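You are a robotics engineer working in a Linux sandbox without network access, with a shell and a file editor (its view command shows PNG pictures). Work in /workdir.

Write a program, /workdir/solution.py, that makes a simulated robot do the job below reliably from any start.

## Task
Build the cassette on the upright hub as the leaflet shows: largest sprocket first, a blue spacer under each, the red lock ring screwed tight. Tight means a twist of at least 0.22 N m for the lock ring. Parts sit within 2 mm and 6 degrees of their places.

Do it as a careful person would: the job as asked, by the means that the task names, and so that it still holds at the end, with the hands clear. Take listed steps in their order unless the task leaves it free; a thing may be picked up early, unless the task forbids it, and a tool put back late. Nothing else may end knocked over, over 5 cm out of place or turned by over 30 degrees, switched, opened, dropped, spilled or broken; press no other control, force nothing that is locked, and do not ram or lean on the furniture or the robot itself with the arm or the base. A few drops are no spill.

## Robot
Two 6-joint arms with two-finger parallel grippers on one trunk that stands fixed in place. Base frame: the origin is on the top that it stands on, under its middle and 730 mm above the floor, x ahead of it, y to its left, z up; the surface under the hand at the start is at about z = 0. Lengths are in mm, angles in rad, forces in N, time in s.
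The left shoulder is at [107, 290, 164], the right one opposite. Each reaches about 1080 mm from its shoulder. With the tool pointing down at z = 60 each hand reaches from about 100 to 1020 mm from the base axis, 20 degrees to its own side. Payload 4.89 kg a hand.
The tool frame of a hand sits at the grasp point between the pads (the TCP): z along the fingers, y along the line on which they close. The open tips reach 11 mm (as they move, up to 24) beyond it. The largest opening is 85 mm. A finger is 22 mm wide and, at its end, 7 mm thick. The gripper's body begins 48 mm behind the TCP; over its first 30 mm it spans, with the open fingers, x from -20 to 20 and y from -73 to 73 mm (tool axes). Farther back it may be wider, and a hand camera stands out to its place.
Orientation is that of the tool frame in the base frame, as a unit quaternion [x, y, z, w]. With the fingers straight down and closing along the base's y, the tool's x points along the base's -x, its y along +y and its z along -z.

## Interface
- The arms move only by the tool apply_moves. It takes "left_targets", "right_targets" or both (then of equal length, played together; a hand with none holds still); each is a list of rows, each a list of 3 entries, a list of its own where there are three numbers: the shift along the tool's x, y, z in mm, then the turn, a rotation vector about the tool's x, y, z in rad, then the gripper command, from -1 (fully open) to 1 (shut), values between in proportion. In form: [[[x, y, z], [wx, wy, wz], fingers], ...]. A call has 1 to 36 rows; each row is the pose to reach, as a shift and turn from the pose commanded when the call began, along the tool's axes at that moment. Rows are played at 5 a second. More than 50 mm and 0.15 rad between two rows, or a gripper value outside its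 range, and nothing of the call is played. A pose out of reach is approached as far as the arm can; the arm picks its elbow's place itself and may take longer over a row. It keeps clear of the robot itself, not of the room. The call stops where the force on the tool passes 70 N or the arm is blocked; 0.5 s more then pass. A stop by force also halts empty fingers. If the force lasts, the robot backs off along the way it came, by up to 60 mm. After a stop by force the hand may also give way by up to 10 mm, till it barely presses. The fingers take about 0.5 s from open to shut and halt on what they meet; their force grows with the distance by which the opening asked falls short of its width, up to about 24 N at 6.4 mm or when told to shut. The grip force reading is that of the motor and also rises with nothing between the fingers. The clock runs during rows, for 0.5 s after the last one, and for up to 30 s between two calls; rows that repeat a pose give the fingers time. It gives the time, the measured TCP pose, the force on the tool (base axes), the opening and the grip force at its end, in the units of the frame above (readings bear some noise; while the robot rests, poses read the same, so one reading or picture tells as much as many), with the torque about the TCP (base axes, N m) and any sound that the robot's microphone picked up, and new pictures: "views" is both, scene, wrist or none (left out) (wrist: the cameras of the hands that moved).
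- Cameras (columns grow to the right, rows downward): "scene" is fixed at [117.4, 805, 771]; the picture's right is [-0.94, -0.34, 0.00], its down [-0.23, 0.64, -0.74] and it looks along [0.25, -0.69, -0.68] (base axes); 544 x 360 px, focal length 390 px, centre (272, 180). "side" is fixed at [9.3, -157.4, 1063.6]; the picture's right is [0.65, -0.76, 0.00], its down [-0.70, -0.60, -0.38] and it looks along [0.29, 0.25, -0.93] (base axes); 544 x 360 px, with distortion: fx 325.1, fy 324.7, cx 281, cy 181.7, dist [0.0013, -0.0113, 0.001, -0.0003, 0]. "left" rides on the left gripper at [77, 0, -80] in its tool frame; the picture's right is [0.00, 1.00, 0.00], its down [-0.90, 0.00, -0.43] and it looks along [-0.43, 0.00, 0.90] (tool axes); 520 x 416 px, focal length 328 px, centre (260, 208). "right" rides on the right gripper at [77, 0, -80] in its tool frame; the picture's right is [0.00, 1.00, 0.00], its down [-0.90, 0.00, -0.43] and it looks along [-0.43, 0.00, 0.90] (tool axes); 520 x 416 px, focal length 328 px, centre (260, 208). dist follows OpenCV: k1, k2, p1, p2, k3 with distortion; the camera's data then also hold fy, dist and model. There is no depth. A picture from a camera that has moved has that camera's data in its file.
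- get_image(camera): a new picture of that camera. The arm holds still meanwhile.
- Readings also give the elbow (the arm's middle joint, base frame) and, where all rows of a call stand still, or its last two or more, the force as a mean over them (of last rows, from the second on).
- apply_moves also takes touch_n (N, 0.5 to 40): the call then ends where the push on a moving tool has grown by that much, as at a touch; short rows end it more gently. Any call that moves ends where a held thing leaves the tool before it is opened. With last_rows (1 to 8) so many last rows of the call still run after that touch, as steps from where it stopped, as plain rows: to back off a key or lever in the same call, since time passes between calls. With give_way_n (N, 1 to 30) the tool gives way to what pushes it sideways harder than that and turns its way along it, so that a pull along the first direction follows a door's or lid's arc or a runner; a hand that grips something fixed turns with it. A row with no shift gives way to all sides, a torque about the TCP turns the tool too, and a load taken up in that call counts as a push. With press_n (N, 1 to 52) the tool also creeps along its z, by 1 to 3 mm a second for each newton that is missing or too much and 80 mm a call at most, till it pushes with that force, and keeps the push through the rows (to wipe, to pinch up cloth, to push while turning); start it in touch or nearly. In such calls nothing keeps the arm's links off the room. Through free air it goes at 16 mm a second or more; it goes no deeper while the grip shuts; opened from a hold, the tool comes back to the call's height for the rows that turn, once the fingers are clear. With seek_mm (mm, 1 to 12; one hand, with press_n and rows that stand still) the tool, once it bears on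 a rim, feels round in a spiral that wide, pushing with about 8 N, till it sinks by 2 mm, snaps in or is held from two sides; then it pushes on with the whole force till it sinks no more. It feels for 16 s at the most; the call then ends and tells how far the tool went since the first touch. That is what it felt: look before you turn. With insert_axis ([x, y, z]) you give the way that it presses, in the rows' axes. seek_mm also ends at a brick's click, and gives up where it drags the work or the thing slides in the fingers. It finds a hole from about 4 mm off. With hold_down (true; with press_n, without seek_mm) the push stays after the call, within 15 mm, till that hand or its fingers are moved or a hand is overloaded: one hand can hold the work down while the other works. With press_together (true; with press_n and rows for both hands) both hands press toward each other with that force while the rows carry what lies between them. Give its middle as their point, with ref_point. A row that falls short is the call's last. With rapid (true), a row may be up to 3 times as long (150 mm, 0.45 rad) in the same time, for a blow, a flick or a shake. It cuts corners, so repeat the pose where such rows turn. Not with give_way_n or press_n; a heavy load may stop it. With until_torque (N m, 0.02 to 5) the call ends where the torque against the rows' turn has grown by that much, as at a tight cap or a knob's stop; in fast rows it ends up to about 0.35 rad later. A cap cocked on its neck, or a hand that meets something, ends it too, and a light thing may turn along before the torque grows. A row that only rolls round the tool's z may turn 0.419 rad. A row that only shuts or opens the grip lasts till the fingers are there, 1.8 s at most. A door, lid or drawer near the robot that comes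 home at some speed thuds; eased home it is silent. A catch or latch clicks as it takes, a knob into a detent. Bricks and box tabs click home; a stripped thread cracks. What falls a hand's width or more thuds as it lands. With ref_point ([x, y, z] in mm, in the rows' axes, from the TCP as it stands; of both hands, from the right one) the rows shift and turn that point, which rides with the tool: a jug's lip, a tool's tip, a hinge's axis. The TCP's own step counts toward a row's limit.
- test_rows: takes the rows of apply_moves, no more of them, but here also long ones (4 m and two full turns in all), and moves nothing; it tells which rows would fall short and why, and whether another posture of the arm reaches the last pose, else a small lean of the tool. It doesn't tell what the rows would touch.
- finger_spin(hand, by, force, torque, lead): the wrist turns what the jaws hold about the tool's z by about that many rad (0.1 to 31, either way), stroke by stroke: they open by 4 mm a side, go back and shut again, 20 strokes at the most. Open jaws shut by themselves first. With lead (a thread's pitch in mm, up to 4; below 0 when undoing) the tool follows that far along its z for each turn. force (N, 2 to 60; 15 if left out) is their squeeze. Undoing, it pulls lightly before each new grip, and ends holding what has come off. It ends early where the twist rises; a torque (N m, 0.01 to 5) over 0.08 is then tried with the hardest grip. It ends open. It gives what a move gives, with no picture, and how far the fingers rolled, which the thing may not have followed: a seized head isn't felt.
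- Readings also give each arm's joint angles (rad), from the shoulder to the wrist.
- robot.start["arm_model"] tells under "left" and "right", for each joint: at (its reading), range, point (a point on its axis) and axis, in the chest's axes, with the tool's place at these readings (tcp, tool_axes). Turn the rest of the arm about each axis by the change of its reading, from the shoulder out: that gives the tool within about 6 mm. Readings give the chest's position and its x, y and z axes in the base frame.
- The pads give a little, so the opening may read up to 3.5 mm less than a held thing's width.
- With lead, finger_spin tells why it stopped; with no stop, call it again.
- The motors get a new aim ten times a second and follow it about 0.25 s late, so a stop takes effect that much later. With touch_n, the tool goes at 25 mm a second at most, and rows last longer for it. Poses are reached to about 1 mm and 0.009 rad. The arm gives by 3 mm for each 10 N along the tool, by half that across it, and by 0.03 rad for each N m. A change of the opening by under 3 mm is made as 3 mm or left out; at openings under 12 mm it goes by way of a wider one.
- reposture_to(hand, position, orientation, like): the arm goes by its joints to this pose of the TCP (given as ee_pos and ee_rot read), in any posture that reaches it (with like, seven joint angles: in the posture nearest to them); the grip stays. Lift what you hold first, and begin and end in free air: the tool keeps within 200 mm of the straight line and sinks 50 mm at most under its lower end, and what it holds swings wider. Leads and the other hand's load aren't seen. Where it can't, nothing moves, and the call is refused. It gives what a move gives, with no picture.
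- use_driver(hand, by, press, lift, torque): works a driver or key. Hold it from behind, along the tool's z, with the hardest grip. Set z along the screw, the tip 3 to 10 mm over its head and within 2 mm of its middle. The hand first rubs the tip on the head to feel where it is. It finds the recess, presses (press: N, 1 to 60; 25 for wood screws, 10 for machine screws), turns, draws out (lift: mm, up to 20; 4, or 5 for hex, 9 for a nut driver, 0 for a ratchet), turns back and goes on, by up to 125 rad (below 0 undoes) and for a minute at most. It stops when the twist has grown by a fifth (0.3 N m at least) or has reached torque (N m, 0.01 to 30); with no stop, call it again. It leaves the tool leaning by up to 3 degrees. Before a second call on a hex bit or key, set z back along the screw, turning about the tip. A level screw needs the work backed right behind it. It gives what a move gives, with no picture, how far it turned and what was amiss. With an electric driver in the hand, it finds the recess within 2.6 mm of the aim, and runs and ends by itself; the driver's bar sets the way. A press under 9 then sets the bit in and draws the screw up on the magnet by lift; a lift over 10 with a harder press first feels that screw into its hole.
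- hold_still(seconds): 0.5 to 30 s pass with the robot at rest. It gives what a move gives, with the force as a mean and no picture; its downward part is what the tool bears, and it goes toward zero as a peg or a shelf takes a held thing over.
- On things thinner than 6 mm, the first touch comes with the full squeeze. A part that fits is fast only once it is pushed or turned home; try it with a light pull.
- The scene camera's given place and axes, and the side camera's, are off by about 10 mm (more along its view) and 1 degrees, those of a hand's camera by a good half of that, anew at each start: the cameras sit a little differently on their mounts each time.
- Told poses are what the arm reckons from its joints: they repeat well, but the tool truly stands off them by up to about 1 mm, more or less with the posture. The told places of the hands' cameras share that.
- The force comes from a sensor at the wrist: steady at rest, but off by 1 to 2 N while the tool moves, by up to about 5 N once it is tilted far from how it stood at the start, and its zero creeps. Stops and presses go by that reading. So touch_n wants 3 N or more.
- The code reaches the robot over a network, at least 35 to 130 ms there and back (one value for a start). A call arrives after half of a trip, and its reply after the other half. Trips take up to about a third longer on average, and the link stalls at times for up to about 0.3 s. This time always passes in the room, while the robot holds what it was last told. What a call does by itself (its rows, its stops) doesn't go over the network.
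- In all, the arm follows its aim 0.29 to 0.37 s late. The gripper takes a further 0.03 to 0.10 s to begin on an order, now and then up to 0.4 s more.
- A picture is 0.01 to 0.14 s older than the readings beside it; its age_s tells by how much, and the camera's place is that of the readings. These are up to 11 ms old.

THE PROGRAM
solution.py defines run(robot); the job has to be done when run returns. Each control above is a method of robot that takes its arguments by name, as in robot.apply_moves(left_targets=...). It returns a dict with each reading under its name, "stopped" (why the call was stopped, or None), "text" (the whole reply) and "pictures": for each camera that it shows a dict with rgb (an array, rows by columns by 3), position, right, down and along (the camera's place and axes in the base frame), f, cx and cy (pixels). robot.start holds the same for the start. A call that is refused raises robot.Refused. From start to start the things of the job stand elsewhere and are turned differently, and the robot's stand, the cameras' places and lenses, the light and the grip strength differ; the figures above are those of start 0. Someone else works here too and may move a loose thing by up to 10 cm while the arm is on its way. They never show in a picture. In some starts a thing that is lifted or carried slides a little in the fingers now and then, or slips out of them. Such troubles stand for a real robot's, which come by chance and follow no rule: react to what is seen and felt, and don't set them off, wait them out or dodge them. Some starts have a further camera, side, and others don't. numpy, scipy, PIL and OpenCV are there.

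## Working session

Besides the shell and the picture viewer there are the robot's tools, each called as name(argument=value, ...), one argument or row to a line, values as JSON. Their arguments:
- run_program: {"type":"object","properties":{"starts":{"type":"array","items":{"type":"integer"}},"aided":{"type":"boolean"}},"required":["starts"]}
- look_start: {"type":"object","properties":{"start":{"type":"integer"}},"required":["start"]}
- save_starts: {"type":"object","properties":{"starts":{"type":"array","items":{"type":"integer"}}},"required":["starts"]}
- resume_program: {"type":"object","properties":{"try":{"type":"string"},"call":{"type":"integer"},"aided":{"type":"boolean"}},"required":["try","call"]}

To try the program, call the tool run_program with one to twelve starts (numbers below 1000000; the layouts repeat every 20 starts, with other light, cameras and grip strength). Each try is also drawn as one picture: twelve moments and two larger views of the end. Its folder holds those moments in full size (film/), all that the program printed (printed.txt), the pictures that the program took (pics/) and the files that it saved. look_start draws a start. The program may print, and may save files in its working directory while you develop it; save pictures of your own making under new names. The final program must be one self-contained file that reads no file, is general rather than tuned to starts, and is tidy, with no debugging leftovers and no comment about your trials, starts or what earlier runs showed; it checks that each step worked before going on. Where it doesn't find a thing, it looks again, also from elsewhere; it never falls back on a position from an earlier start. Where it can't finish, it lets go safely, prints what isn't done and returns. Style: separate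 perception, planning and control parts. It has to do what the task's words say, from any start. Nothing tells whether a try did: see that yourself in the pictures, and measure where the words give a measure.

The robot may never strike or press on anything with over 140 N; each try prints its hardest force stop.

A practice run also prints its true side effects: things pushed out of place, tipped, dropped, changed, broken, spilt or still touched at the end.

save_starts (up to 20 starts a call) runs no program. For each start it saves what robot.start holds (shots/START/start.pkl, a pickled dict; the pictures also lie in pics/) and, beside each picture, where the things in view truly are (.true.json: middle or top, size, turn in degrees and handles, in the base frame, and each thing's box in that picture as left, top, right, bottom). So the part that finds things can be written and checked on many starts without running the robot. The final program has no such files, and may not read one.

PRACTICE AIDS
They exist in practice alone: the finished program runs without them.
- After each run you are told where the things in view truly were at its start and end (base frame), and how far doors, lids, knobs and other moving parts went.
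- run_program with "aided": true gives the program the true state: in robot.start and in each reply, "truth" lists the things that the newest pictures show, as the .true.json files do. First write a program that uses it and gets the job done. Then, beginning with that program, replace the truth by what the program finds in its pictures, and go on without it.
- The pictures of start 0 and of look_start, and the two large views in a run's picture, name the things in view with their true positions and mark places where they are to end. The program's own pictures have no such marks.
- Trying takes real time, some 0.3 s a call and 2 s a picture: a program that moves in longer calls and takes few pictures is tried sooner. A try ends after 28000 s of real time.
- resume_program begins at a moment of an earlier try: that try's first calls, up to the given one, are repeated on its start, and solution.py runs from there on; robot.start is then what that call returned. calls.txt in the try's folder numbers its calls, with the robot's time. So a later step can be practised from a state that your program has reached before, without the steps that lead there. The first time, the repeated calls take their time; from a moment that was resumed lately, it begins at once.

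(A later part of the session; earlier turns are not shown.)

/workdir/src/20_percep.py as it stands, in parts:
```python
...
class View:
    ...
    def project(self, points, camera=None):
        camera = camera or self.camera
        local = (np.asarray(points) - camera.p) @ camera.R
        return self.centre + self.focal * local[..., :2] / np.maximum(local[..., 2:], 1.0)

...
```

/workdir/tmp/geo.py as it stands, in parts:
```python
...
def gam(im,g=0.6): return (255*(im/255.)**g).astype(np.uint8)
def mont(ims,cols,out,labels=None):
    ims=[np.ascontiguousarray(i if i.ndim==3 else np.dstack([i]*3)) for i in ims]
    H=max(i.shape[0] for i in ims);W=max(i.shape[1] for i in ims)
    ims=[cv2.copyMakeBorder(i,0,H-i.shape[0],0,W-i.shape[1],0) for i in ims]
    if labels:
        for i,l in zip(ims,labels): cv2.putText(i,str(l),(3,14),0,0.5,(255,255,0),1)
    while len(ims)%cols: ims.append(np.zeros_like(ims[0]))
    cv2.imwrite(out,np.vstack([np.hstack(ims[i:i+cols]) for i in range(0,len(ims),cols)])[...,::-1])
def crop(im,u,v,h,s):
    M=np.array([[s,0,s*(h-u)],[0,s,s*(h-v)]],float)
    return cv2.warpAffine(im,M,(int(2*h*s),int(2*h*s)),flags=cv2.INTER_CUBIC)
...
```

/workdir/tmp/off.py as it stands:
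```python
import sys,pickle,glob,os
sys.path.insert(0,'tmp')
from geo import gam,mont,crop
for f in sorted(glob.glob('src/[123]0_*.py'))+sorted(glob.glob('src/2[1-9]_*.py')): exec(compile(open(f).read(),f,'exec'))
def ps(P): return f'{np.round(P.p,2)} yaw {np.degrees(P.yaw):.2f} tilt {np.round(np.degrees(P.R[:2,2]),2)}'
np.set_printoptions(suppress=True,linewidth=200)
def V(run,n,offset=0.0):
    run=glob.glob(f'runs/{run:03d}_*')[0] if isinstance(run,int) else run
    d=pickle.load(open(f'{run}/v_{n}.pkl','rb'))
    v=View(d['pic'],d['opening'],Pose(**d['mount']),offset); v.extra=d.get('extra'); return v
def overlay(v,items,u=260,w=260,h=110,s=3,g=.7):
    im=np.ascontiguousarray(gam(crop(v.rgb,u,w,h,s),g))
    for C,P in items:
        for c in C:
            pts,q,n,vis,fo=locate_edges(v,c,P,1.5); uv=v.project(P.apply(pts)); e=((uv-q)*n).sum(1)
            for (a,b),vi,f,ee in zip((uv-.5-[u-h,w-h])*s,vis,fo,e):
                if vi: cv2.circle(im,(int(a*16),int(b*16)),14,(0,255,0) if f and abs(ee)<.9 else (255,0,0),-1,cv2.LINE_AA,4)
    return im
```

```bash
cd /workdir
cat > tmp/t.py <<'E'
exec(open('tmp/off.py').read())
ims=[]
for n in (119,124,127,128,129,130):
    v=V('runs/017_start0',n); u=v.project(np.array([334.5,95.,132]))
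    ims.append(gam(crop(v.rgb,u[0],u[1],105,2.5),.6))
mont(ims,3,'tmp/a.png',[119,124,127,128,129,130])
E
python tmp/t.py; grep -E '#9 ' runs/017_start5/trace.txt | grep -E 'pick|grip|stop' | cut -c1-140 | head -16;  grep -E '#11 ' runs/017_start6/trace.txt | grep -E 'pick|grip|stop' | cut -c1-140 | head -12
```

```text
[485 #9 v64] pick 14-tooth sprocket [416.4, -145.6, 27.0] y-22.4 t[0.0, 0.0] hand 42 0.0
[489 #9 v64] grip 0.0 [-4.7 -1.8 24.2] [-0.5 -0.2 -8.2]
[527 #9 v70] pick 14-tooth sprocket [417.0, -145.0, 27.2] y-22.5 t[0.0, 0.0] hand 42 0.0
[530 #9 v70] stop right [416.7, -144.3, 42.5] y42.2 t[-0.1, -0.1] [-0.6 -0.4  0.2] stopped in row 2 (right hand): the held thing left the to
[530 #9 v70] grip 39.1 [-0.6 -0.4  0.2] [-0.2  0.8 -0.1]
[569 #9 v76] pick 14-tooth sprocket [389.5, -95.4, 14.6] y80.9 t[0.0, 0.0] hand 94 0.0
[572 #9 v76] stop right [389.6, -94.9, 35.9] y93.3 t[-0.1, 0.1] [-0.6 -0.2  0. ] stopped in row 2 (right hand): the force on the tool passed
[572 #9 v76] grip 29.5 [-0.6 -0.2  0. ] [-0.5 -0.1 -6.2]
[611 #9 v82] pick 14-tooth sprocket [411.9, -93.5, 15.5] y79.9 t[0.0, 0.0] hand 93 0.0
[615 #9 v82] grip 0.0 [-3.9 -0.9 18. ] [-1.1 -0.8 -7.1]
[654 #9 v88] pick 14-tooth sprocket [428.4, -91.2, 15.1] y76.4 t[0.0, 0.0] hand 89 0.0
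[657 #9 v88] grip 0.0 [-2.7  0.  18.6] [-1.4 -1.2 -7.6]
[756 #9 v103] pick 14-tooth sprocket [445.4, -90.8, 15.4] y79.0 t[0.0, 0.0] hand 92 0.0
[764 #9 v103] grip 1.9 [ 8.3 -0.9  9.4] [-0.1 -4.7 -5.8]
[802 #9 v109] pick 14-tooth sprocket [446.0, -94.1, 15.1] y86.1 t[0.0, 0.0] hand 99 0.0
[806 #9 v109] grip 17.5 [-4.8 -0.4 14.1] [-0.5 -0.6 -6.1]
[563 #11 v74] pick 13-tooth sprocket [262.4, -39.8, 26.0] y-5.5 t[0.0, 0.0] hand 43 0.0
[568 #11 v74] grip 56.7 [0.1 0.1 1.2] [ 0.3 -0.4 -0.4]
[573 #11 v74] stop right [426.3, 58.4, 188.4] y-41.8 t[0.1, -0.0] [-0.3  0.4  0.7] stopped in row 12 (right hand): the held thing left the t
[573 #11 v74] TROUBLE the right hand did not get through (stopped in row 12 (right hand): the held thing left the tool; the commanded pose i
[619 #11 v82] pick 13-tooth sprocket [461.3, 10.8, 13.8] y178.9 t[0.0, 0.0] hand 130 0.0
[623 #11 v82] grip 0.0 [ 3.8  3.8 14.8] [ 0.3 -3.5 -7.4]
[664 #11 v88] pick 13-tooth sprocket [457.7, 7.4, 13.5] y-175.9 t[0.0, 0.0] hand 136 0.0
[668 #11 v88] grip 0.0 [-1.8 -1.8 16.1] [ 0.4  0.  -6.2]
[710 #11 v94] pick 13-tooth sprocket [458.2, 9.0, 14.1] y-174.6 t[0.0, 0.0] hand 137 0.0
[714 #11 v94] grip 0.0 [ 3.8  2.3 11.7] [ 0.4 -2.3 -5.7]
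[755 #11 v100] pick 13-tooth sprocket [457.0, 7.9, 14.1] y-175.6 t[0.0, 0.0] hand 136 0.0
[760 #11 v100] grip 0.0 [-4.1 -2.9 15.8] [-0.1  0.5 -5.5]
```

View /workdir/tmp/a.png

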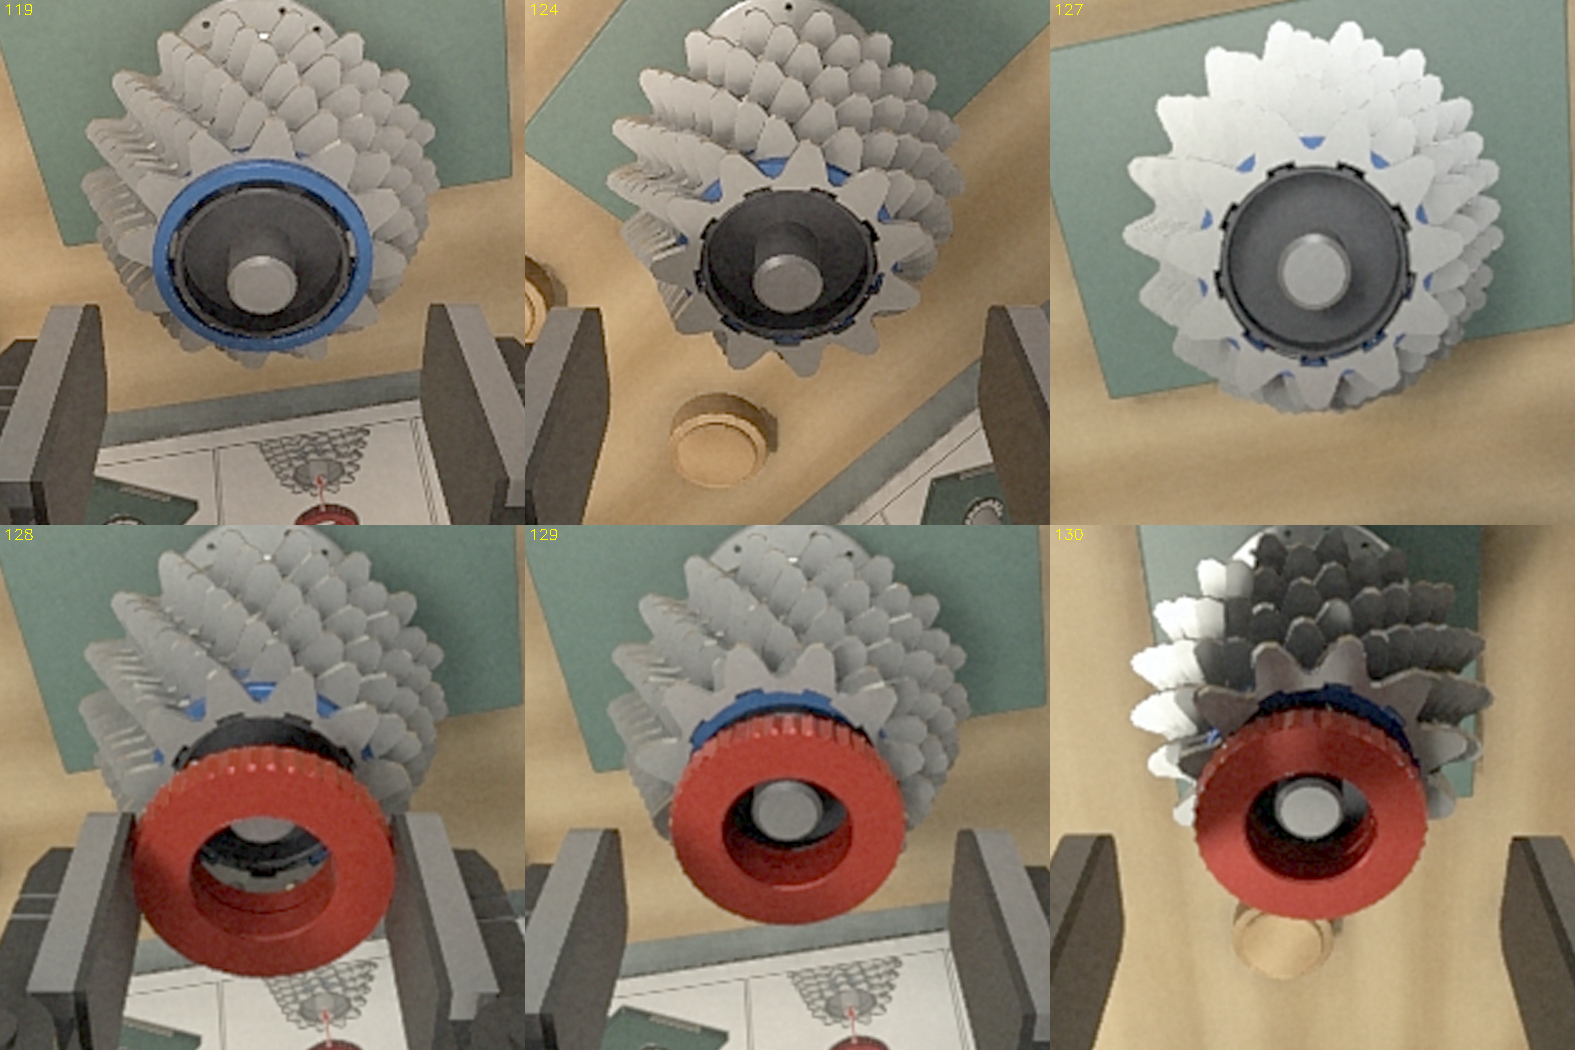

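```bash
cd /workdir && cat build.sh && wc -l src/* && cat src/10_head.py src/30_plan.py
```

```text
#!/bin/bash
cd /workdir
if [ "$1" = final ]; then cat src/10_head.py src/20_percep.py src/21_search.py src/30_plan.py src/40_arm.py src/50_job.py | grep -v '# DEV' > solution.py
else cat src/10_head.py src/20_percep.py src/21_search.py src/30_plan.py src/40_arm.py src/50_job.py src/90_dev.py $1 > solution.py; fi
python -m py_compile solution.py
  149 src/10_head.py
  214 src/20_percep.py
  200 src/21_search.py
  139 src/30_plan.py
   87 src/40_arm.py
  317 src/50_job.py
   17 src/90_dev.py
   52 src/dev1.py
   27 src/dev2.py
   52 src/dev3.py
   27 src/dev4.py
   53 src/dev5.py
   15 src/dev6.py
   36 src/dev7.py
   17 src/dev8.py
   26 src/dev_base.py
 1428 total
"""Build a bicycle cassette on an upright hub with two arms.

Lengths are in mm and angles in rad, in the robot's base frame unless a name says otherwise.
The file has three parts: perception (pictures to poses), planning (poses to grasps and
paths) and control (arms, and the steps of the job with their checks).
"""
from dataclasses import dataclass
from itertools import product

import cv2
import numpy as np
from scipy.ndimage import gaussian_filter, map_coordinates, maximum_filter
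from scipy.optimize import least_squares
from scipy.signal import fftconvolve
from scipy.spatial.transform import Rotation

# Heights of the work place.
BOARD_TOP = 12.0
POST_SEAT = 24.0

# The hub. Its origin is the middle of its upper rim, and its x axis runs through a spline.
HUB_HEIGHT = 120.8
PLATE_HALF, PLATE_THICKNESS = (75.0, 50.0), 12.0
FLANGE_RADIUS, FLANGE_LEVEL = 29.8, -48.1
AXLE_RADIUS, AXLE_LEVEL = 6.1, 5.6
TIP_RADIUS, TIP_LEVEL = 5.1, 7.1
RIM_RADIUS = 15.35
STACK_BASE = -37.0
SPLINES = 9

# The sprockets. A tooth's outline is given about the pitch circle, from gap to tip.
# A sprocket's x axis runs through a notch of its bore and a gap between its teeth.
CHAIN_PITCH = 12.7
TOOTH_OUTLINE = (-3.78, -3.65, -3.35, -2.6, -1.47, -0.3, 0.72, 1.97, 2.47, 2.77, 2.95)
BORE_RADIUS, NOTCH_RADIUS, NOTCH_WIDTH = 16.35, 17.45, np.radians(17.3)

# The gripper, in its tool frame.
FULL_OPENING = 85.3
CAMERA_PLACE = np.array([77.0, 0.0, -80.0])
CAMERA_LEAN = 0.444
SIDE_STIFFNESS = 6.7

UP = np.array([0.0, 0.0, 1.0])


class Trouble(Exception):
    """A step cannot be completed."""


class BadGrip(Trouble):
    """A part has shifted so far in the fingers that it has to be gripped anew."""


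def turn(vector):
    return Rotation.from_rotvec(vector).as_matrix()


def wrap(angle, period=2 * np.pi):
    return (angle + period / 2) % period - period / 2


def heading(angle):
    """Level unit vectors at the given angles."""
    angle = np.asarray(angle, float)
    return np.stack([np.cos(angle), np.sin(angle), np.zeros_like(angle)], -1)


@dataclass(frozen=True)
class Pose:
    """A place p and axes R (as columns). a @ b is b, given in a's frame, seen from outside."""
    p: np.ndarray
    R: np.ndarray

    @staticmethod
    def level(p, yaw=0.0):
        return Pose(np.array(p, float), turn(UP * yaw))

    def __matmul__(self, other):
        return Pose(self.p + self.R @ other.p, self.R @ other.R)

    def inverse(self):
        return Pose(-self.R.T @ self.p, self.R.T)

    def apply(self, points):
        return np.asarray(points) @ self.R.T + self.p

    def shifted(self, shift):
        return Pose(self.p + shift, self.R)

    def at_height(self, z):
        return Pose(np.array([self.p[0], self.p[1], z]), self.R)

    def nudged(self, step):
        """This pose after a shift (step[:3]) and turn (step[3:]) along its own axes."""
        return self @ Pose(np.array(step[:3], float), turn(step[3:]))

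    def step_to(self, other):
        local = self.inverse() @ other
        return np.r_[local.p, Rotation.from_matrix(local.R).as_rotvec()]

    @property
    def yaw(self):
        return float(np.arctan2(self.R[1, 0] - self.R[0, 1], self.R[0, 0] + self.R[1, 1]))

    @property
    def tilt(self):
        return float(np.arccos(np.clip(self.R[2, 2], -1, 1)))


IDENTITY = Pose.level([0, 0, 0])
FINGERS_DOWN = Pose(np.zeros(3), np.diag([-1.0, 1.0, -1.0]))


def apart(one, other):
    """The level distance between two poses."""
    return float(np.linalg.norm((one.p - other.p)[:2]))


def tip_reach(opening):
    """How far the finger tips stand beyond the TCP: they swing on links as the jaws move."""
    return float(np.sqrt(57.15 ** 2 - (opening / 2 - 5) ** 2) - 32.7)


def pitch_radius(teeth):
    return CHAIN_PITCH / 2 / np.sin(np.pi / teeth)


@dataclass(frozen=True)
class Part:
    """A kind of part. Its origin is the middle of its top face; the finger tips go bite below that."""
    name: str
    radius: float
    bore: float
    height: float
    bite: float
    tint: str = None
    teeth: int = 0

    @property
    def width(self):
        return 2 * self.radius


SPACER = Part('spacer', radius=20.45, bore=17.7, height=3.0, bite=4.5, tint='blue')
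LOCK_RING = Part('lock ring', radius=20.0, bore=11.0, height=10.5, bite=5.0, tint='red')
SPROCKETS = [Part(f'{n}-tooth sprocket', radius=pitch_radius(n) + 1.9, bore=BORE_RADIUS, height=1.8, bite=3.3, teeth=n)
             for n in range(18, 10, -1)]
STACK = [part for sprocket in SPROCKETS for part in (SPACER, sprocket)]



# ======================================================================================
# Planning
# ======================================================================================

SIDES = {'left': 1, 'right': -1}
CROSSING = 62.0  # The TCP's height above the hub's rim while a hand moves across.
SPLINE_TOP = -2.5


def line(start, *stations, stride, swing=0.13):
    """Poses along straight lines through the stations, at most stride and swing apart."""
    poses = []
    for station in stations:
        step = start.step_to(station)
        count = int(np.ceil(max(np.linalg.norm(step[:3]) / stride, np.linalg.norm(step[3:]) / swing, 1)))
        poses += [start.nudged(step * (k + 1) / count) for k in range(count)]
        start = station
    return poses


def hand_at(place, yaw=0.0, lean=0.0):
    """The tool with its fingers down, leant about its closing axis and turned by yaw."""
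    return Pose.level(place, yaw) @ Pose(np.zeros(3), turn([0, lean, 0])) @ FINGERS_DOWN


def hand_yaw(tool):
    return (tool @ FINGERS_DOWN).yaw


def eye_at(place):
    """The tool pose that has the hand's camera at this place, looking straight down."""
    tool = hand_at(place, lean=CAMERA_LEAN)
    return tool.shifted(-tool.R @ CAMERA_PLACE)


def hub_lookouts():
    """Tool poses from which to look for the hub, over the middle of the work place first."""
    return [eye_at([x, y, 400]) for x, y in ((370, 50), (370, -120), (370, 220), (450, 50), (290, 50))]


def mount_lookouts(hub):
    """Tool poses that show the hub from sides different enough to tell how the camera is mounted."""
    top = hub.p + UP * AXLE_LEVEL
    return [eye_at(top + UP * 150), hand_at(top + UP * 45, 1.2), hand_at(top + UP * 45, -1.2),
            hand_at(top + UP * 30), hand_at(top + [-30, 0, 90], lean=-0.25)]


def part_lookouts(hub, side, wide):
    """Tool poses from which to look for parts on one side of the hub; wide, all round the board as well."""
    places = [(20, 130), (50, 270), (20, 400)]
    if wide:
        places = [(110, 0), (-50, 30), (-40, 170), (110, 190), (120, 420), (0, 420)]
    return [eye_at([hub.p[0] + x, hub.p[1] + SIDES[side] * y, 380]) for x, y in places]


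def parking(hub, side):
    return eye_at([hub.p[0] + 20, hub.p[1] + SIDES[side] * 245, 380])


def obstacles(hub, posts, loose):
    """What stands on the board, as upright cylinders: rows of x, y, radius and top."""
    ribs = heading(hub.yaw + np.pi / 4 + np.arange(4) * np.pi / 2) * 20
    plate = hub.apply(list(product(np.linspace(-62, 62, 7), np.linspace(-37, 37, 5), [0])))
    return np.array([(*hub.p[:2], SPROCKETS[0].radius + 2, hub.p[2] + TIP_LEVEL)]
                    + [(*place[:2], 15, BOARD_TOP + PLATE_THICKNESS) for place in plate]
                    + [(*post.p[:2], 18, POST_SEAT + 3) for post in posts]
                    + [(*(post.p + rib)[:2], 3, POST_SEAT) for post in posts for rib in ribs]
                    + [(*pose.p[:2], part.radius, pose.p[2]) for part, pose in loose])


def clearance(tool, width, cylinders):
    """The least room between the cylinders or the board and a hand that closes on a thing of this width."""
    tip = tip_reach(width)
    fingers = [(x, side * (width / 2 + out), z) for x in (-11, -5, 0, 5, 11) for side in (-1, 1)
               for out, z in ((0, tip), (5, tip), (11, tip), (17, tip - 20))]
    body = list(product((-20, 20), np.linspace(-73, 73, 7), (-45, -80)))
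    body += product((45, 75, 102), (-45, -20, 0, 20, 45), (-58, -100))
    points = tool.apply(fingers + body)
    aside = np.linalg.norm(points[:, None, :2] - cylinders[:, :2], axis=2) - cylinders[:, 2]
    return min(np.maximum(aside, points[:, 2:] - cylinders[:, 3]).min(), points[len(fingers):, 2].min() - BOARD_TOP - 10)


def placing(part, held, hub):
    """The hub's frame, turned by as many splines as leave the part looking the same and the wrist least turned."""
    yaw = hand_yaw(hub @ held.inverse())
    return hub @ Pose.level([0, 0, 0], wrap(yaw, 2 * np.pi / np.gcd(part.teeth, SPLINES)) - yaw)


def grips(part, pose, hub, seat, cylinders):
    """The tool's poses in the part's frame, best first: clear of everything, jaws level, wrist little turned.

    A sprocket is taken with a gap between its teeth under at least one pad, so that it can't swing.
    The top spacer has no room under it for the finger tips. Near the robot only a leaning hand gets there.
    """
    def grip(angle, lean):
        bite = part.height if part is SPACER and seat > SPLINE_TOP - 4 else part.bite
        return hand_at(UP * -1.5, angle, lean).nudged([0, 0, bite - 1.5 - tip_reach(part.width), 0, 0, 0])

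    def cost(hold):
        tool = pose @ hold
        yaws = hand_yaw(tool), hand_yaw(placing(part, hold.inverse(), hub) @ hold)
        return np.linalg.norm(yaws) + 8 * abs(tool.R[2, 1]) + 0.5 * max(2 - clearance(tool, part.width, cylinders), 0)

    count = np.lcm(part.teeth, 2) if part.teeth else 24
    angles = (np.pi / 2 if part.teeth else hub.yaw - pose.yaw) + np.arange(count) * 2 * np.pi / count
    return [hold for lean in (0, 0.22, 0.4, 0.55) for hold in sorted((grip(a, lean) for a in angles), key=cost)[:5]]


def overhead(tool, hub):
    """The tool drawn back from a low pose, high enough to pass over the hub."""
    return tool.nudged([0, 0, -100, 0, 0, 0]).at_height(hub.p[2] + CROSSING)


def overhang(part, held):
    """How far the corners of the finger tips stand below the held part."""
    corners = list(product((-11, 11), (-part.radius, part.radius), [tip_reach(part.width)]))
    return -held.inverse().apply(corners)[:, 2].min() - part.height


def free_spot(hub, cylinders):
    """The place on the board, on the robot's side of the hub, that is farthest from everything."""
    spots = hub.p + 120 * heading(np.linspace(np.pi / 2, 3 * np.pi / 2, 13))
    room = (np.linalg.norm(spots[:, None, :2] - cylinders[:, :2], axis=2) - cylinders[:, 2]).min(1)
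    return np.r_[spots[room.argmax(), :2], BOARD_TOP]


def circling(frame, heights, radius, tilts=0.0):
    """Poses of a part that sinks through the heights while it circles and twists, and ends in the middle.

    One side of a tilted part gets past an edge first, and the circling then draws the rest after it.
    """
    poses = []
    for k, (z, tilt) in enumerate(zip(heights, np.broadcast_to(tilts, len(heights)))):
        fade = min((len(heights) - 1 - k) / 4, 1)
        twist = turn(UP * 0.03 * np.sign(fade) * (-1) ** (k // 2))
        poses.append(Pose(frame.p + heading(k * np.pi / 3) * radius * fade + UP * z, turn([0, tilt, 0]) @ twist @ frame.R))
    return poses
```

```bash
cd /workdir && cat src/40_arm.py src/50_job.py src/90_dev.py
```

```text
# ======================================================================================
# Control
# ======================================================================================

class Arm:
    """One arm. It keeps track of the commanded pose (aim), since rows are given relative to that."""

    def __init__(self, robot, side):
        self.robot, self.side = robot, side
        self.reading = robot.start
        self.mount, self.offsets = IDENTITY, []
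        self.aim = self.pose
        self.fingers = 1 - 2 * min(self.opening / FULL_OPENING, 1.0)

    def _read(self, name):
        return self.reading[f'{self.side}_{name}']

    @property
    def pose(self):
        return Pose(np.array(self._read('ee_pos'), float), Rotation.from_quat(self._read('ee_rot')).as_matrix())

    @property
    def opening(self):
        return float(self._read('grip_width'))

    @property
    def force(self):
        return np.array(self._read('force'), float)

    @property
    def twist(self):
        return float(self._read('wrist_torque')[2])

    def holds(self, part):
        return self.fingers == 1 and -3.5 < self.opening - part.width < 2.5

    def look(self):
        picture = self.robot.get_image(camera=self.side)['pictures'][self.side]
        self.offsets.append(View(picture, self.opening).tool.p - self.pose.p)
        view = View(picture, self.opening, self.mount, np.mean(self.offsets[-20:], 0))
        keep(view)  # DEV
        return view

    def _rows(self, poses):
        steps = [self.aim.step_to(pose) for pose in poses]
        return {f'{self.side}_targets': [[step[:3].tolist(), step[3:].tolist(), self.fingers] for step in steps]}

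    def can_reach(self, *stations):
        return 'fall short' not in self.robot.test_rows(**self._rows(stations))['text']

    def follow(self, poses, **options):
        """Play the poses as rows. Returns whether the last one was reached."""
        poses = line(self.aim, *poses, stride=45)
        for first in range(0, len(poses), 36):
            batch = poses[first:first + 36]
            self.reading = self.robot.apply_moves(**self._rows(batch), views='none', **options)
            self.aim = batch[-1]
            miss = self.aim.step_to(self.pose)
            if self.reading['stopped'] or np.linalg.norm(miss[:3]) > 10 or np.linalg.norm(miss[3:]) > 0.05:
                trace('stop', self.side, ps(self.pose @ FINGERS_DOWN), self.force, self.reading['stopped'])  # DEV
                self.aim = self.pose
                return False
        return True

    def try_move(self, *stations, stride=35.0, **options):
        return self.follow(line(self.aim, *stations, stride=stride), **options)

    def move(self, *stations, **options):
        if not self.try_move(*stations, **options):
            raise Trouble(f"the {self.side} hand did not get through ({self.reading['stopped'] or 'out of reach'})")

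    def ask_opening(self, opening):
        """The fingers go to this opening during the next move."""
        self.fingers = float(np.clip(1 - 2 * opening / FULL_OPENING, -1, 1))

    def set_opening(self, opening):
        self.ask_opening(opening)
        self.follow([self.aim] * 2)

    def spin(self, **options):
        """Turn what lies between the jaws, stroke by stroke. Returns the reply's text."""
        self.reading = self.robot.finger_spin(hand=self.side, **options)
        self.aim = self.pose
        self.ask_opening(self.opening)
        return self.reading['text']


class Job:
    """The steps of the job. Each one checks its result, and raises Trouble if that is wrong."""

    def __init__(self, robot):
        self.robot = robot
        self.arms = {side: Arm(robot, side) for side in SIDES}
        self.hub = None
        self.posts, self.loose = [], []
        self.seat = STACK_BASE
        self.done = 0
        self.arm, self.held = self.arms['left'], None

    # ----- getting to know the work place

    def prepare(self):
        for arm in self.arms.values():
            arm.ask_opening(FULL_OPENING)
            arm.move(arm.aim.at_height(max(arm.aim.p[2], 330)), eye_at([370, SIDES[arm.side] * 330, 380]))
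        self.locate_hub(self.arms['right'])
        for side in ('right', 'left'):
            self.calibrate(self.arms[side])
        self.survey('left')
        self.survey('right')
        self.posts = [pose for part, pose in self.loose if part is not LOCK_RING and abs(pose.p[2] - POST_SEAT) < 8]

    def locate_hub(self, arm):
        """Find the hub from high up. Its plate looks the same after half a turn, so the nearer turn is taken."""
        lookouts = ([eye_at([*self.hub.p[:2], 400])] if self.hub else []) + hub_lookouts()
        for lookout in lookouts:
            hub = find_hub(arm.look()) if arm.try_move(lookout) else None
            if hub and self.hub:
                hub = Pose.level(hub.at_height(self.hub.p[2]).p, self.hub.yaw + wrap(hub.yaw - self.hub.yaw, np.pi))
            if hub:
                self.hub = hub
                return
        raise Trouble('the hub is not to be seen')

    def calibrate(self, arm):
        """Learn how the arm's camera is mounted, and with it the hub's exact pose."""
        for _ in range(3):
            views = [arm.look() for lookout in mount_lookouts(self.hub) if arm.try_move(lookout)]
            result = fit_mount(views, self.hub) if len(views) > 3 else None
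            self.rise(arm)
            if result:
                self.hub, arm.mount = result
                arm.move(parking(self.hub, arm.side))
                return
            self.locate_hub(arm)
        raise Trouble(f'the pictures of the {arm.side} camera do not fit the hub')

    def survey(self, side, wide=False):
        """Look over one side of the hub for the parts that are still to go on, and note where they lie."""
        arm, views = self.arms[side], []
        for lookout in part_lookouts(self.hub, side, wide):
            if arm.can_reach(lookout) and arm.try_move(lookout):
                views.append(arm.look())
        arm.move(parking(self.hub, side))
        found = find_parts(views, list(dict.fromkeys([*STACK[self.done:], LOCK_RING])))
        self.loose = found + [(part, pose) for part, pose in self.loose
                              if self.side_of(pose) != side and all(apart(pose, other) > 15 for _, other in found)]
        trace('survey', side, [(part.name[:2], np.round(pose.p).tolist()) for part, pose in found])  # DEV

    def side_of(self, pose):
        return 'left' if pose.p[1] > self.hub.p[1] else 'right'

    def look_for(self, part):
        """Take a part of this kind off the list of loose ones, after looking for it if need be."""
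        sides = ['right', 'left'] if part.teeth else ['left', 'right']
        for search in [None, *product(sides, [False]), *product(sides, [True])]:
            if search:
                self.survey(*search)
            places = [k for k, (kind, _) in enumerate(self.loose) if kind is part]
            if places:
                return self.loose.pop(min(places, key=lambda k: self.loose[k][1].p[0]))[1]
        raise Trouble(f'no {part.name} is to be seen')

    # ----- moving about

    def rise(self, arm):
        """Lift the hand straight out of the work, then to where it can cross."""
        crossing = arm.aim.at_height(self.hub.p[2] + CROSSING)
        if arm.aim.p[2] > crossing.p[2] - 5:
            return
        if apart(arm.aim, self.hub) < 40:
            arm.move(crossing, stride=10)
        else:
            lifted = arm.aim.shifted(UP * 15)
            if not arm.follow(line(arm.aim, lifted, stride=5) + line(lifted, overhead(arm.aim, self.hub), stride=30)):
                raise Trouble(f"the {arm.side} hand did not get clear ({arm.reading['stopped']})")

    def park(self, arm):
        self.rise(arm)
        arm.move(parking(self.hub, arm.side))

    # ----- picking up and putting down

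    def choose_grip(self, part, pose, arms):
        """The first of the arms that reaches both the part and the hub, and its best pose on the part."""
        holds = grips(part, pose, self.hub, self.seat, obstacles(self.hub, self.posts, self.loose))
        for arm, hold in product(arms, holds):
            tool, placed = pose @ hold, placing(part, hold.inverse(), self.hub).shifted(UP * self.seat) @ hold
            if arm.can_reach(overhead(tool, self.hub), tool.shifted(UP * 25), tool,
                             overhead(tool, self.hub), overhead(placed, self.hub), placed):
                return arm, tool
        raise Trouble(f'the {part.name} lies out of reach')

    def fetch(self, part):
        """Pick up a part of this kind from the board, looking at it from above and again from close by."""
        pose = self.look_for(part)
        arms = sorted(self.arms.values(), key=lambda arm: arm.side != self.side_of(pose))
        self.arm, tool = self.choose_grip(part, pose, arms)
        arm = self.arm
        arm.ask_opening(FULL_OPENING)
        arm.move(overhead(tool, self.hub))
        views = [arm.look()]
        for _ in range(4):
            pose = see_lying(views, part, pose)
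            if pose is None:
                raise Trouble(f'the {part.name} is not where it was')
            _, tool = self.choose_grip(part, pose, [arm])
            if len(views) > 1 and np.linalg.norm(arm.aim.step_to(tool)[3:]) < 0.3:
                break
            self.approach(part, pose, tool)
            views = [views[0], arm.look()]
        self.grasp(part, pose, tool)

    def approach(self, part, pose, tool):
        self.rise(self.arm)
        self.arm.ask_opening(part.width + 14)
        self.arm.move(overhead(tool, self.hub))
        self.arm.move(tool.shifted(pose.R[:, 2] * 24), touch_n=6)

    def grasp(self, part, pose, tool):
        """Go down round the part, or till the finger tips touch what it lies on, and shut the fingers."""
        arm = self.arm
        trace('pick', part.name, ps(pose), 'hand', round(np.degrees(hand_yaw(tool))), round(np.pi - tool.tilt, 2))  # DEV
        arm.ask_opening(part.width + 8)
        arm.try_move(tool.shifted(pose.R[:, 2] * 12), tool, stride=4, touch_n=5)
        arm.set_opening(0)
        trace('grip', arm.opening, arm.force, np.round(tool.step_to(arm.pose)[:3], 1))  # DEV
        if not arm.holds(part):
            raise Trouble(f'the fingers missed the {part.name}')
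        self.held = arm.pose.inverse() @ pose
        self.rise(arm)

    def let_go(self, part):
        self.arm.set_opening(part.width + 10)
        self.held = None

    def set_down(self, part):
        """Lay the held part on a free spot of the board."""
        spot = free_spot(self.hub, obstacles(self.hub, self.posts, self.loose))
        tool = placing(part, self.held, Pose.level(spot + UP * part.height, self.hub.yaw)) @ self.held.inverse()
        self.rise(self.arm)
        self.arm.move(overhead(tool, self.hub))
        self.arm.try_move(tool.shifted(UP * 30), tool, stride=8, touch_n=5)
        self.let_go(part)

    # ----- putting on

    def carrying(self, part, underside):
        """The tool pose that has the held part over the hub, its underside at this height above the rim."""
        return placing(part, self.held, self.hub).shifted(UP * (underside + part.height)) @ self.held.inverse()

    def underside(self, part):
        return (self.arm.pose @ self.held).p[2] - part.height - self.hub.p[2]

    def line_up(self, part):
        """Bring the part just over the axle. On the way the camera gets a free view of the hub."""
        arm, views = self.arm, []
        arm.move(self.carrying(part, 36).shifted(55 * heading(hand_yaw(self.carrying(part, 0)))))
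        self.measure(part, views)
        arm.move(self.carrying(part, 26))
        arm.move(self.carrying(part, TIP_LEVEL + 7), stride=6, touch_n=6)
        self.measure(part, views)

    def measure(self, part, views):
        """Add a view, and measure in it both the held part and the hub."""
        views.append(self.arm.look())
        held = see_held(views[-1], part, self.held) if self.arm.holds(part) else None
        if held is None:
            raise BadGrip(f'the {part.name} is not in the fingers as it was')
        self.held = held
        trace('held', ps(FINGERS_DOWN @ held))  # DEV
        hub = see_hub(views, self.hub)
        if hub is None:
            raise Trouble('the hub is not where it was')
        self.hub = hub

    def thread_on(self, part, radius):
        """Work the part past the hub's rim and the ends of its splines, and down as far as the fingers can go."""
        arm, frame, hold = self.arm, placing(part, self.held, self.hub).shifted(UP * part.height), self.held.inverse()
        end = self.seat + max(overhang(part, self.held) - (SPACER.height if part.teeth else 0) + 0.3, 0)
        past = max(SPLINE_TOP - 4, end)
        heights = np.linspace(2.4, past, max(int((2.4 - past) / 0.25), 6))
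        arm.move(frame.shifted(UP * max(4, past)) @ hold, stride=4, touch_n=5)
        arm.follow([pose @ hold for pose in circling(frame, heights, radius, 0.07 * np.clip((heights - past) / 2, 0, 1))])
        trace('entry', round(self.underside(part), 1), 'of', round(past, 1), arm.force, arm.twist)  # DEV
        if past > end and arm.force[2] < 5 and not arm.reading['stopped']:
            frame = frame.shifted(arm.force * [1, 1, 0] / SIDE_STIFFNESS)
            heights = np.linspace(past, end, int(past - end) + 5)
            arm.follow([pose @ hold for pose in circling(frame, heights, 0.5)], touch_n=12)
            trace('down', round(self.underside(part), 1), 'of', round(end, 1), arm.force, arm.twist)  # DEV
        if self.underside(part) > end + 2 or not arm.holds(part):
            raise Trouble(f'the {part.name} did not go down')

    def look_on_hub(self, part):
        """The pose of the part on the hub, seen by the empty hand. None if it isn't there."""
        arm = self.arm
        arm.move(arm.aim.at_height(max(arm.aim.p[2], self.hub.p[2] + 42)),
                 hand_at(self.hub.p + UP * 45, hand_yaw(arm.aim)), stride=15)
        view = arm.look()
        hub = see_hub([view], self.hub)
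        if hub is None:
            raise Trouble('the hub is not where it was')
        self.hub = hub
        pose = see_on_hub(view, part, hub, self.seat)
        return keyed(view, part, pose) if pose and part.teeth and abs(wrap(pose.yaw - hub.yaw)) > 0.06 else pose

    def is_seated(self, part, pose):
        """Whether the part is in its place. A spacer that is on the splines will go down with the next sprocket."""
        local = self.hub.inverse() @ pose
        above = local.p[2] - part.height - self.seat
        if part is SPACER:
            return apart(local, IDENTITY) < 1.3 and (above < 1.5 or local.p[2] < SPLINE_TOP + 0.5)
        turned = abs(wrap(local.yaw, 2 * np.pi / np.gcd(part.teeth, SPLINES)))
        return apart(local, IDENTITY) < 1.3 and above < 1.2 and local.tilt < 0.05 and turned < 0.06

    def put_on(self, part):
        """Get one part into its place, whatever goes amiss on the way."""
        released, jams = False, 0
        for _ in range(10):
            try:
                if released:
                    pose, released = self.look_on_hub(part), False
                    if pose and self.is_seated(part, pose):
                        self.park(self.arm)
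                        return
                    if pose is None:
                        raise Trouble(f'the {part.name} is not on the hub')
                    _, tool = self.choose_grip(part, pose, [self.arm])
                    self.approach(part, pose, tool)
                    self.grasp(part, pose, tool)
                elif self.held is None:
                    self.fetch(part)
                self.line_up(part)
                jams += 1
                self.thread_on(part, min(0.5 + 0.3 * jams, 1.7))
                self.let_go(part)
                released = True
            except Trouble as trouble:
                print(f'Trying again: {trouble}.')
                trace('TROUBLE', trouble)  # DEV
                released = self.regroup(part, trouble) or released
        raise Trouble(f'the {part.name} would not go on')

    def regroup(self, part, trouble):
        """Get clear after a mishap, and find the hub anew. Returns whether the part may have fallen on the hub."""
        arm = self.arm
        lost = self.held is not None and not arm.holds(part)
        if not arm.holds(part):
            self.let_go(part)
            self.loose = []
        elif isinstance(trouble, BadGrip):
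            self.set_down(part)
            self.loose = []
        try:
            self.rise(arm)
        except Trouble:
            self.let_go(part)
            self.rise(arm)
            lost = True
        self.locate_hub(arm)
        if self.held is None and not lost:
            self.park(arm)
        return lost

    # ----- the lock ring

    def screw_on(self):
        ring = LOCK_RING
        self.fetch(ring)
        arm = self.arm
        self.line_up(ring)
        trace('RING lined up'); finish(self)  # DEV
        arm.try_move(self.carrying(ring, 4), self.carrying(ring, -4), stride=1.5, touch_n=4)
        trace('ring down', round(self.underside(ring), 1), arm.force)  # DEV
        top = self.underside(ring) + ring.height
        self.let_go(ring)
        trace(ps(self.look_on_hub(ring) or IDENTITY))  # DEV
        arm.move(hand_at(self.hub.p + UP * (top + tip_reach(ring.width) - 4.5)), stride=5, touch_n=5)
        for _ in range(3):
            text = arm.spin(by=14, force=15, torque=0.32, lead=1)
            trace('spin', ps(arm.pose @ FINGERS_DOWN), [l for l in text.split('\n') if not l.startswith(('left', 'right', 'chest'))], arm.force, arm.twist)  # DEV
        trace(ps(self.look_on_hub(ring) or IDENTITY))  # DEV
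        self.park(arm)

    def build(self):
        self.prepare()
        for part in STACK:
            self.put_on(part)
            self.seat += part.height
            self.done += 1
        self.seat -= 4.5
        self.screw_on()


def run(robot):
    job = Job(robot)
    setup(job)  # DEV
    try:
        job.build()
    except Trouble as trouble:
        print(f'Not done: {trouble}.')
    finish(job)  # DEV


# ---- dev
import pickle
np.set_printoptions(suppress=True,linewidth=200)
_S=dict(n=0,job=None)
def ps(P): return f'{np.round(P.p,1).tolist()} y{np.degrees(P.yaw):.1f} t{np.round(np.degrees(P.R[:2,2]),1).tolist()}'
def setup(job): _S['job']=job
def trace(*a):
    j=_S['job']; t=max(x.reading['clock'] for x in j.arms.values()) if j else 0
    open('trace.txt','a').write(' '.join([f'[{t:.0f} #{j.done if j else 0} v{_S["n"]}]']+[str(x) for x in a])+'\n')
def keep(view):
    _S['n']+=1; j=_S['job']
    extra=dict(done=j.done,seat=j.seat,hub=j.hub and j.hub.__dict__,held=j.held and j.held.__dict__) if j else None
    pickle.dump(dict(pic=dict(rgb=view.rgb,position=view.told.p,right=view.told.R[:,0],down=view.told.R[:,1],along=view.told.R[:,2],f=view.focal,cx=view.centre[0],cy=view.centre[1]),opening=view.opening,mount=(view.told.inverse()@view.camera).__dict__,extra=extra),open(f'v_{_S["n"]}.pkl','wb'))
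def finish(job):
    pickle.dump(dict(hub=job.hub.__dict__,held=job.held and job.held.__dict__,seat=job.seat,done=job.done,arms={s:dict(mount=a.mount.__dict__,aim=a.aim.__dict__,offsets=a.offsets,fingers=a.fingers) for s,a in job.arms.items()}),open('state.pkl','wb'))
```

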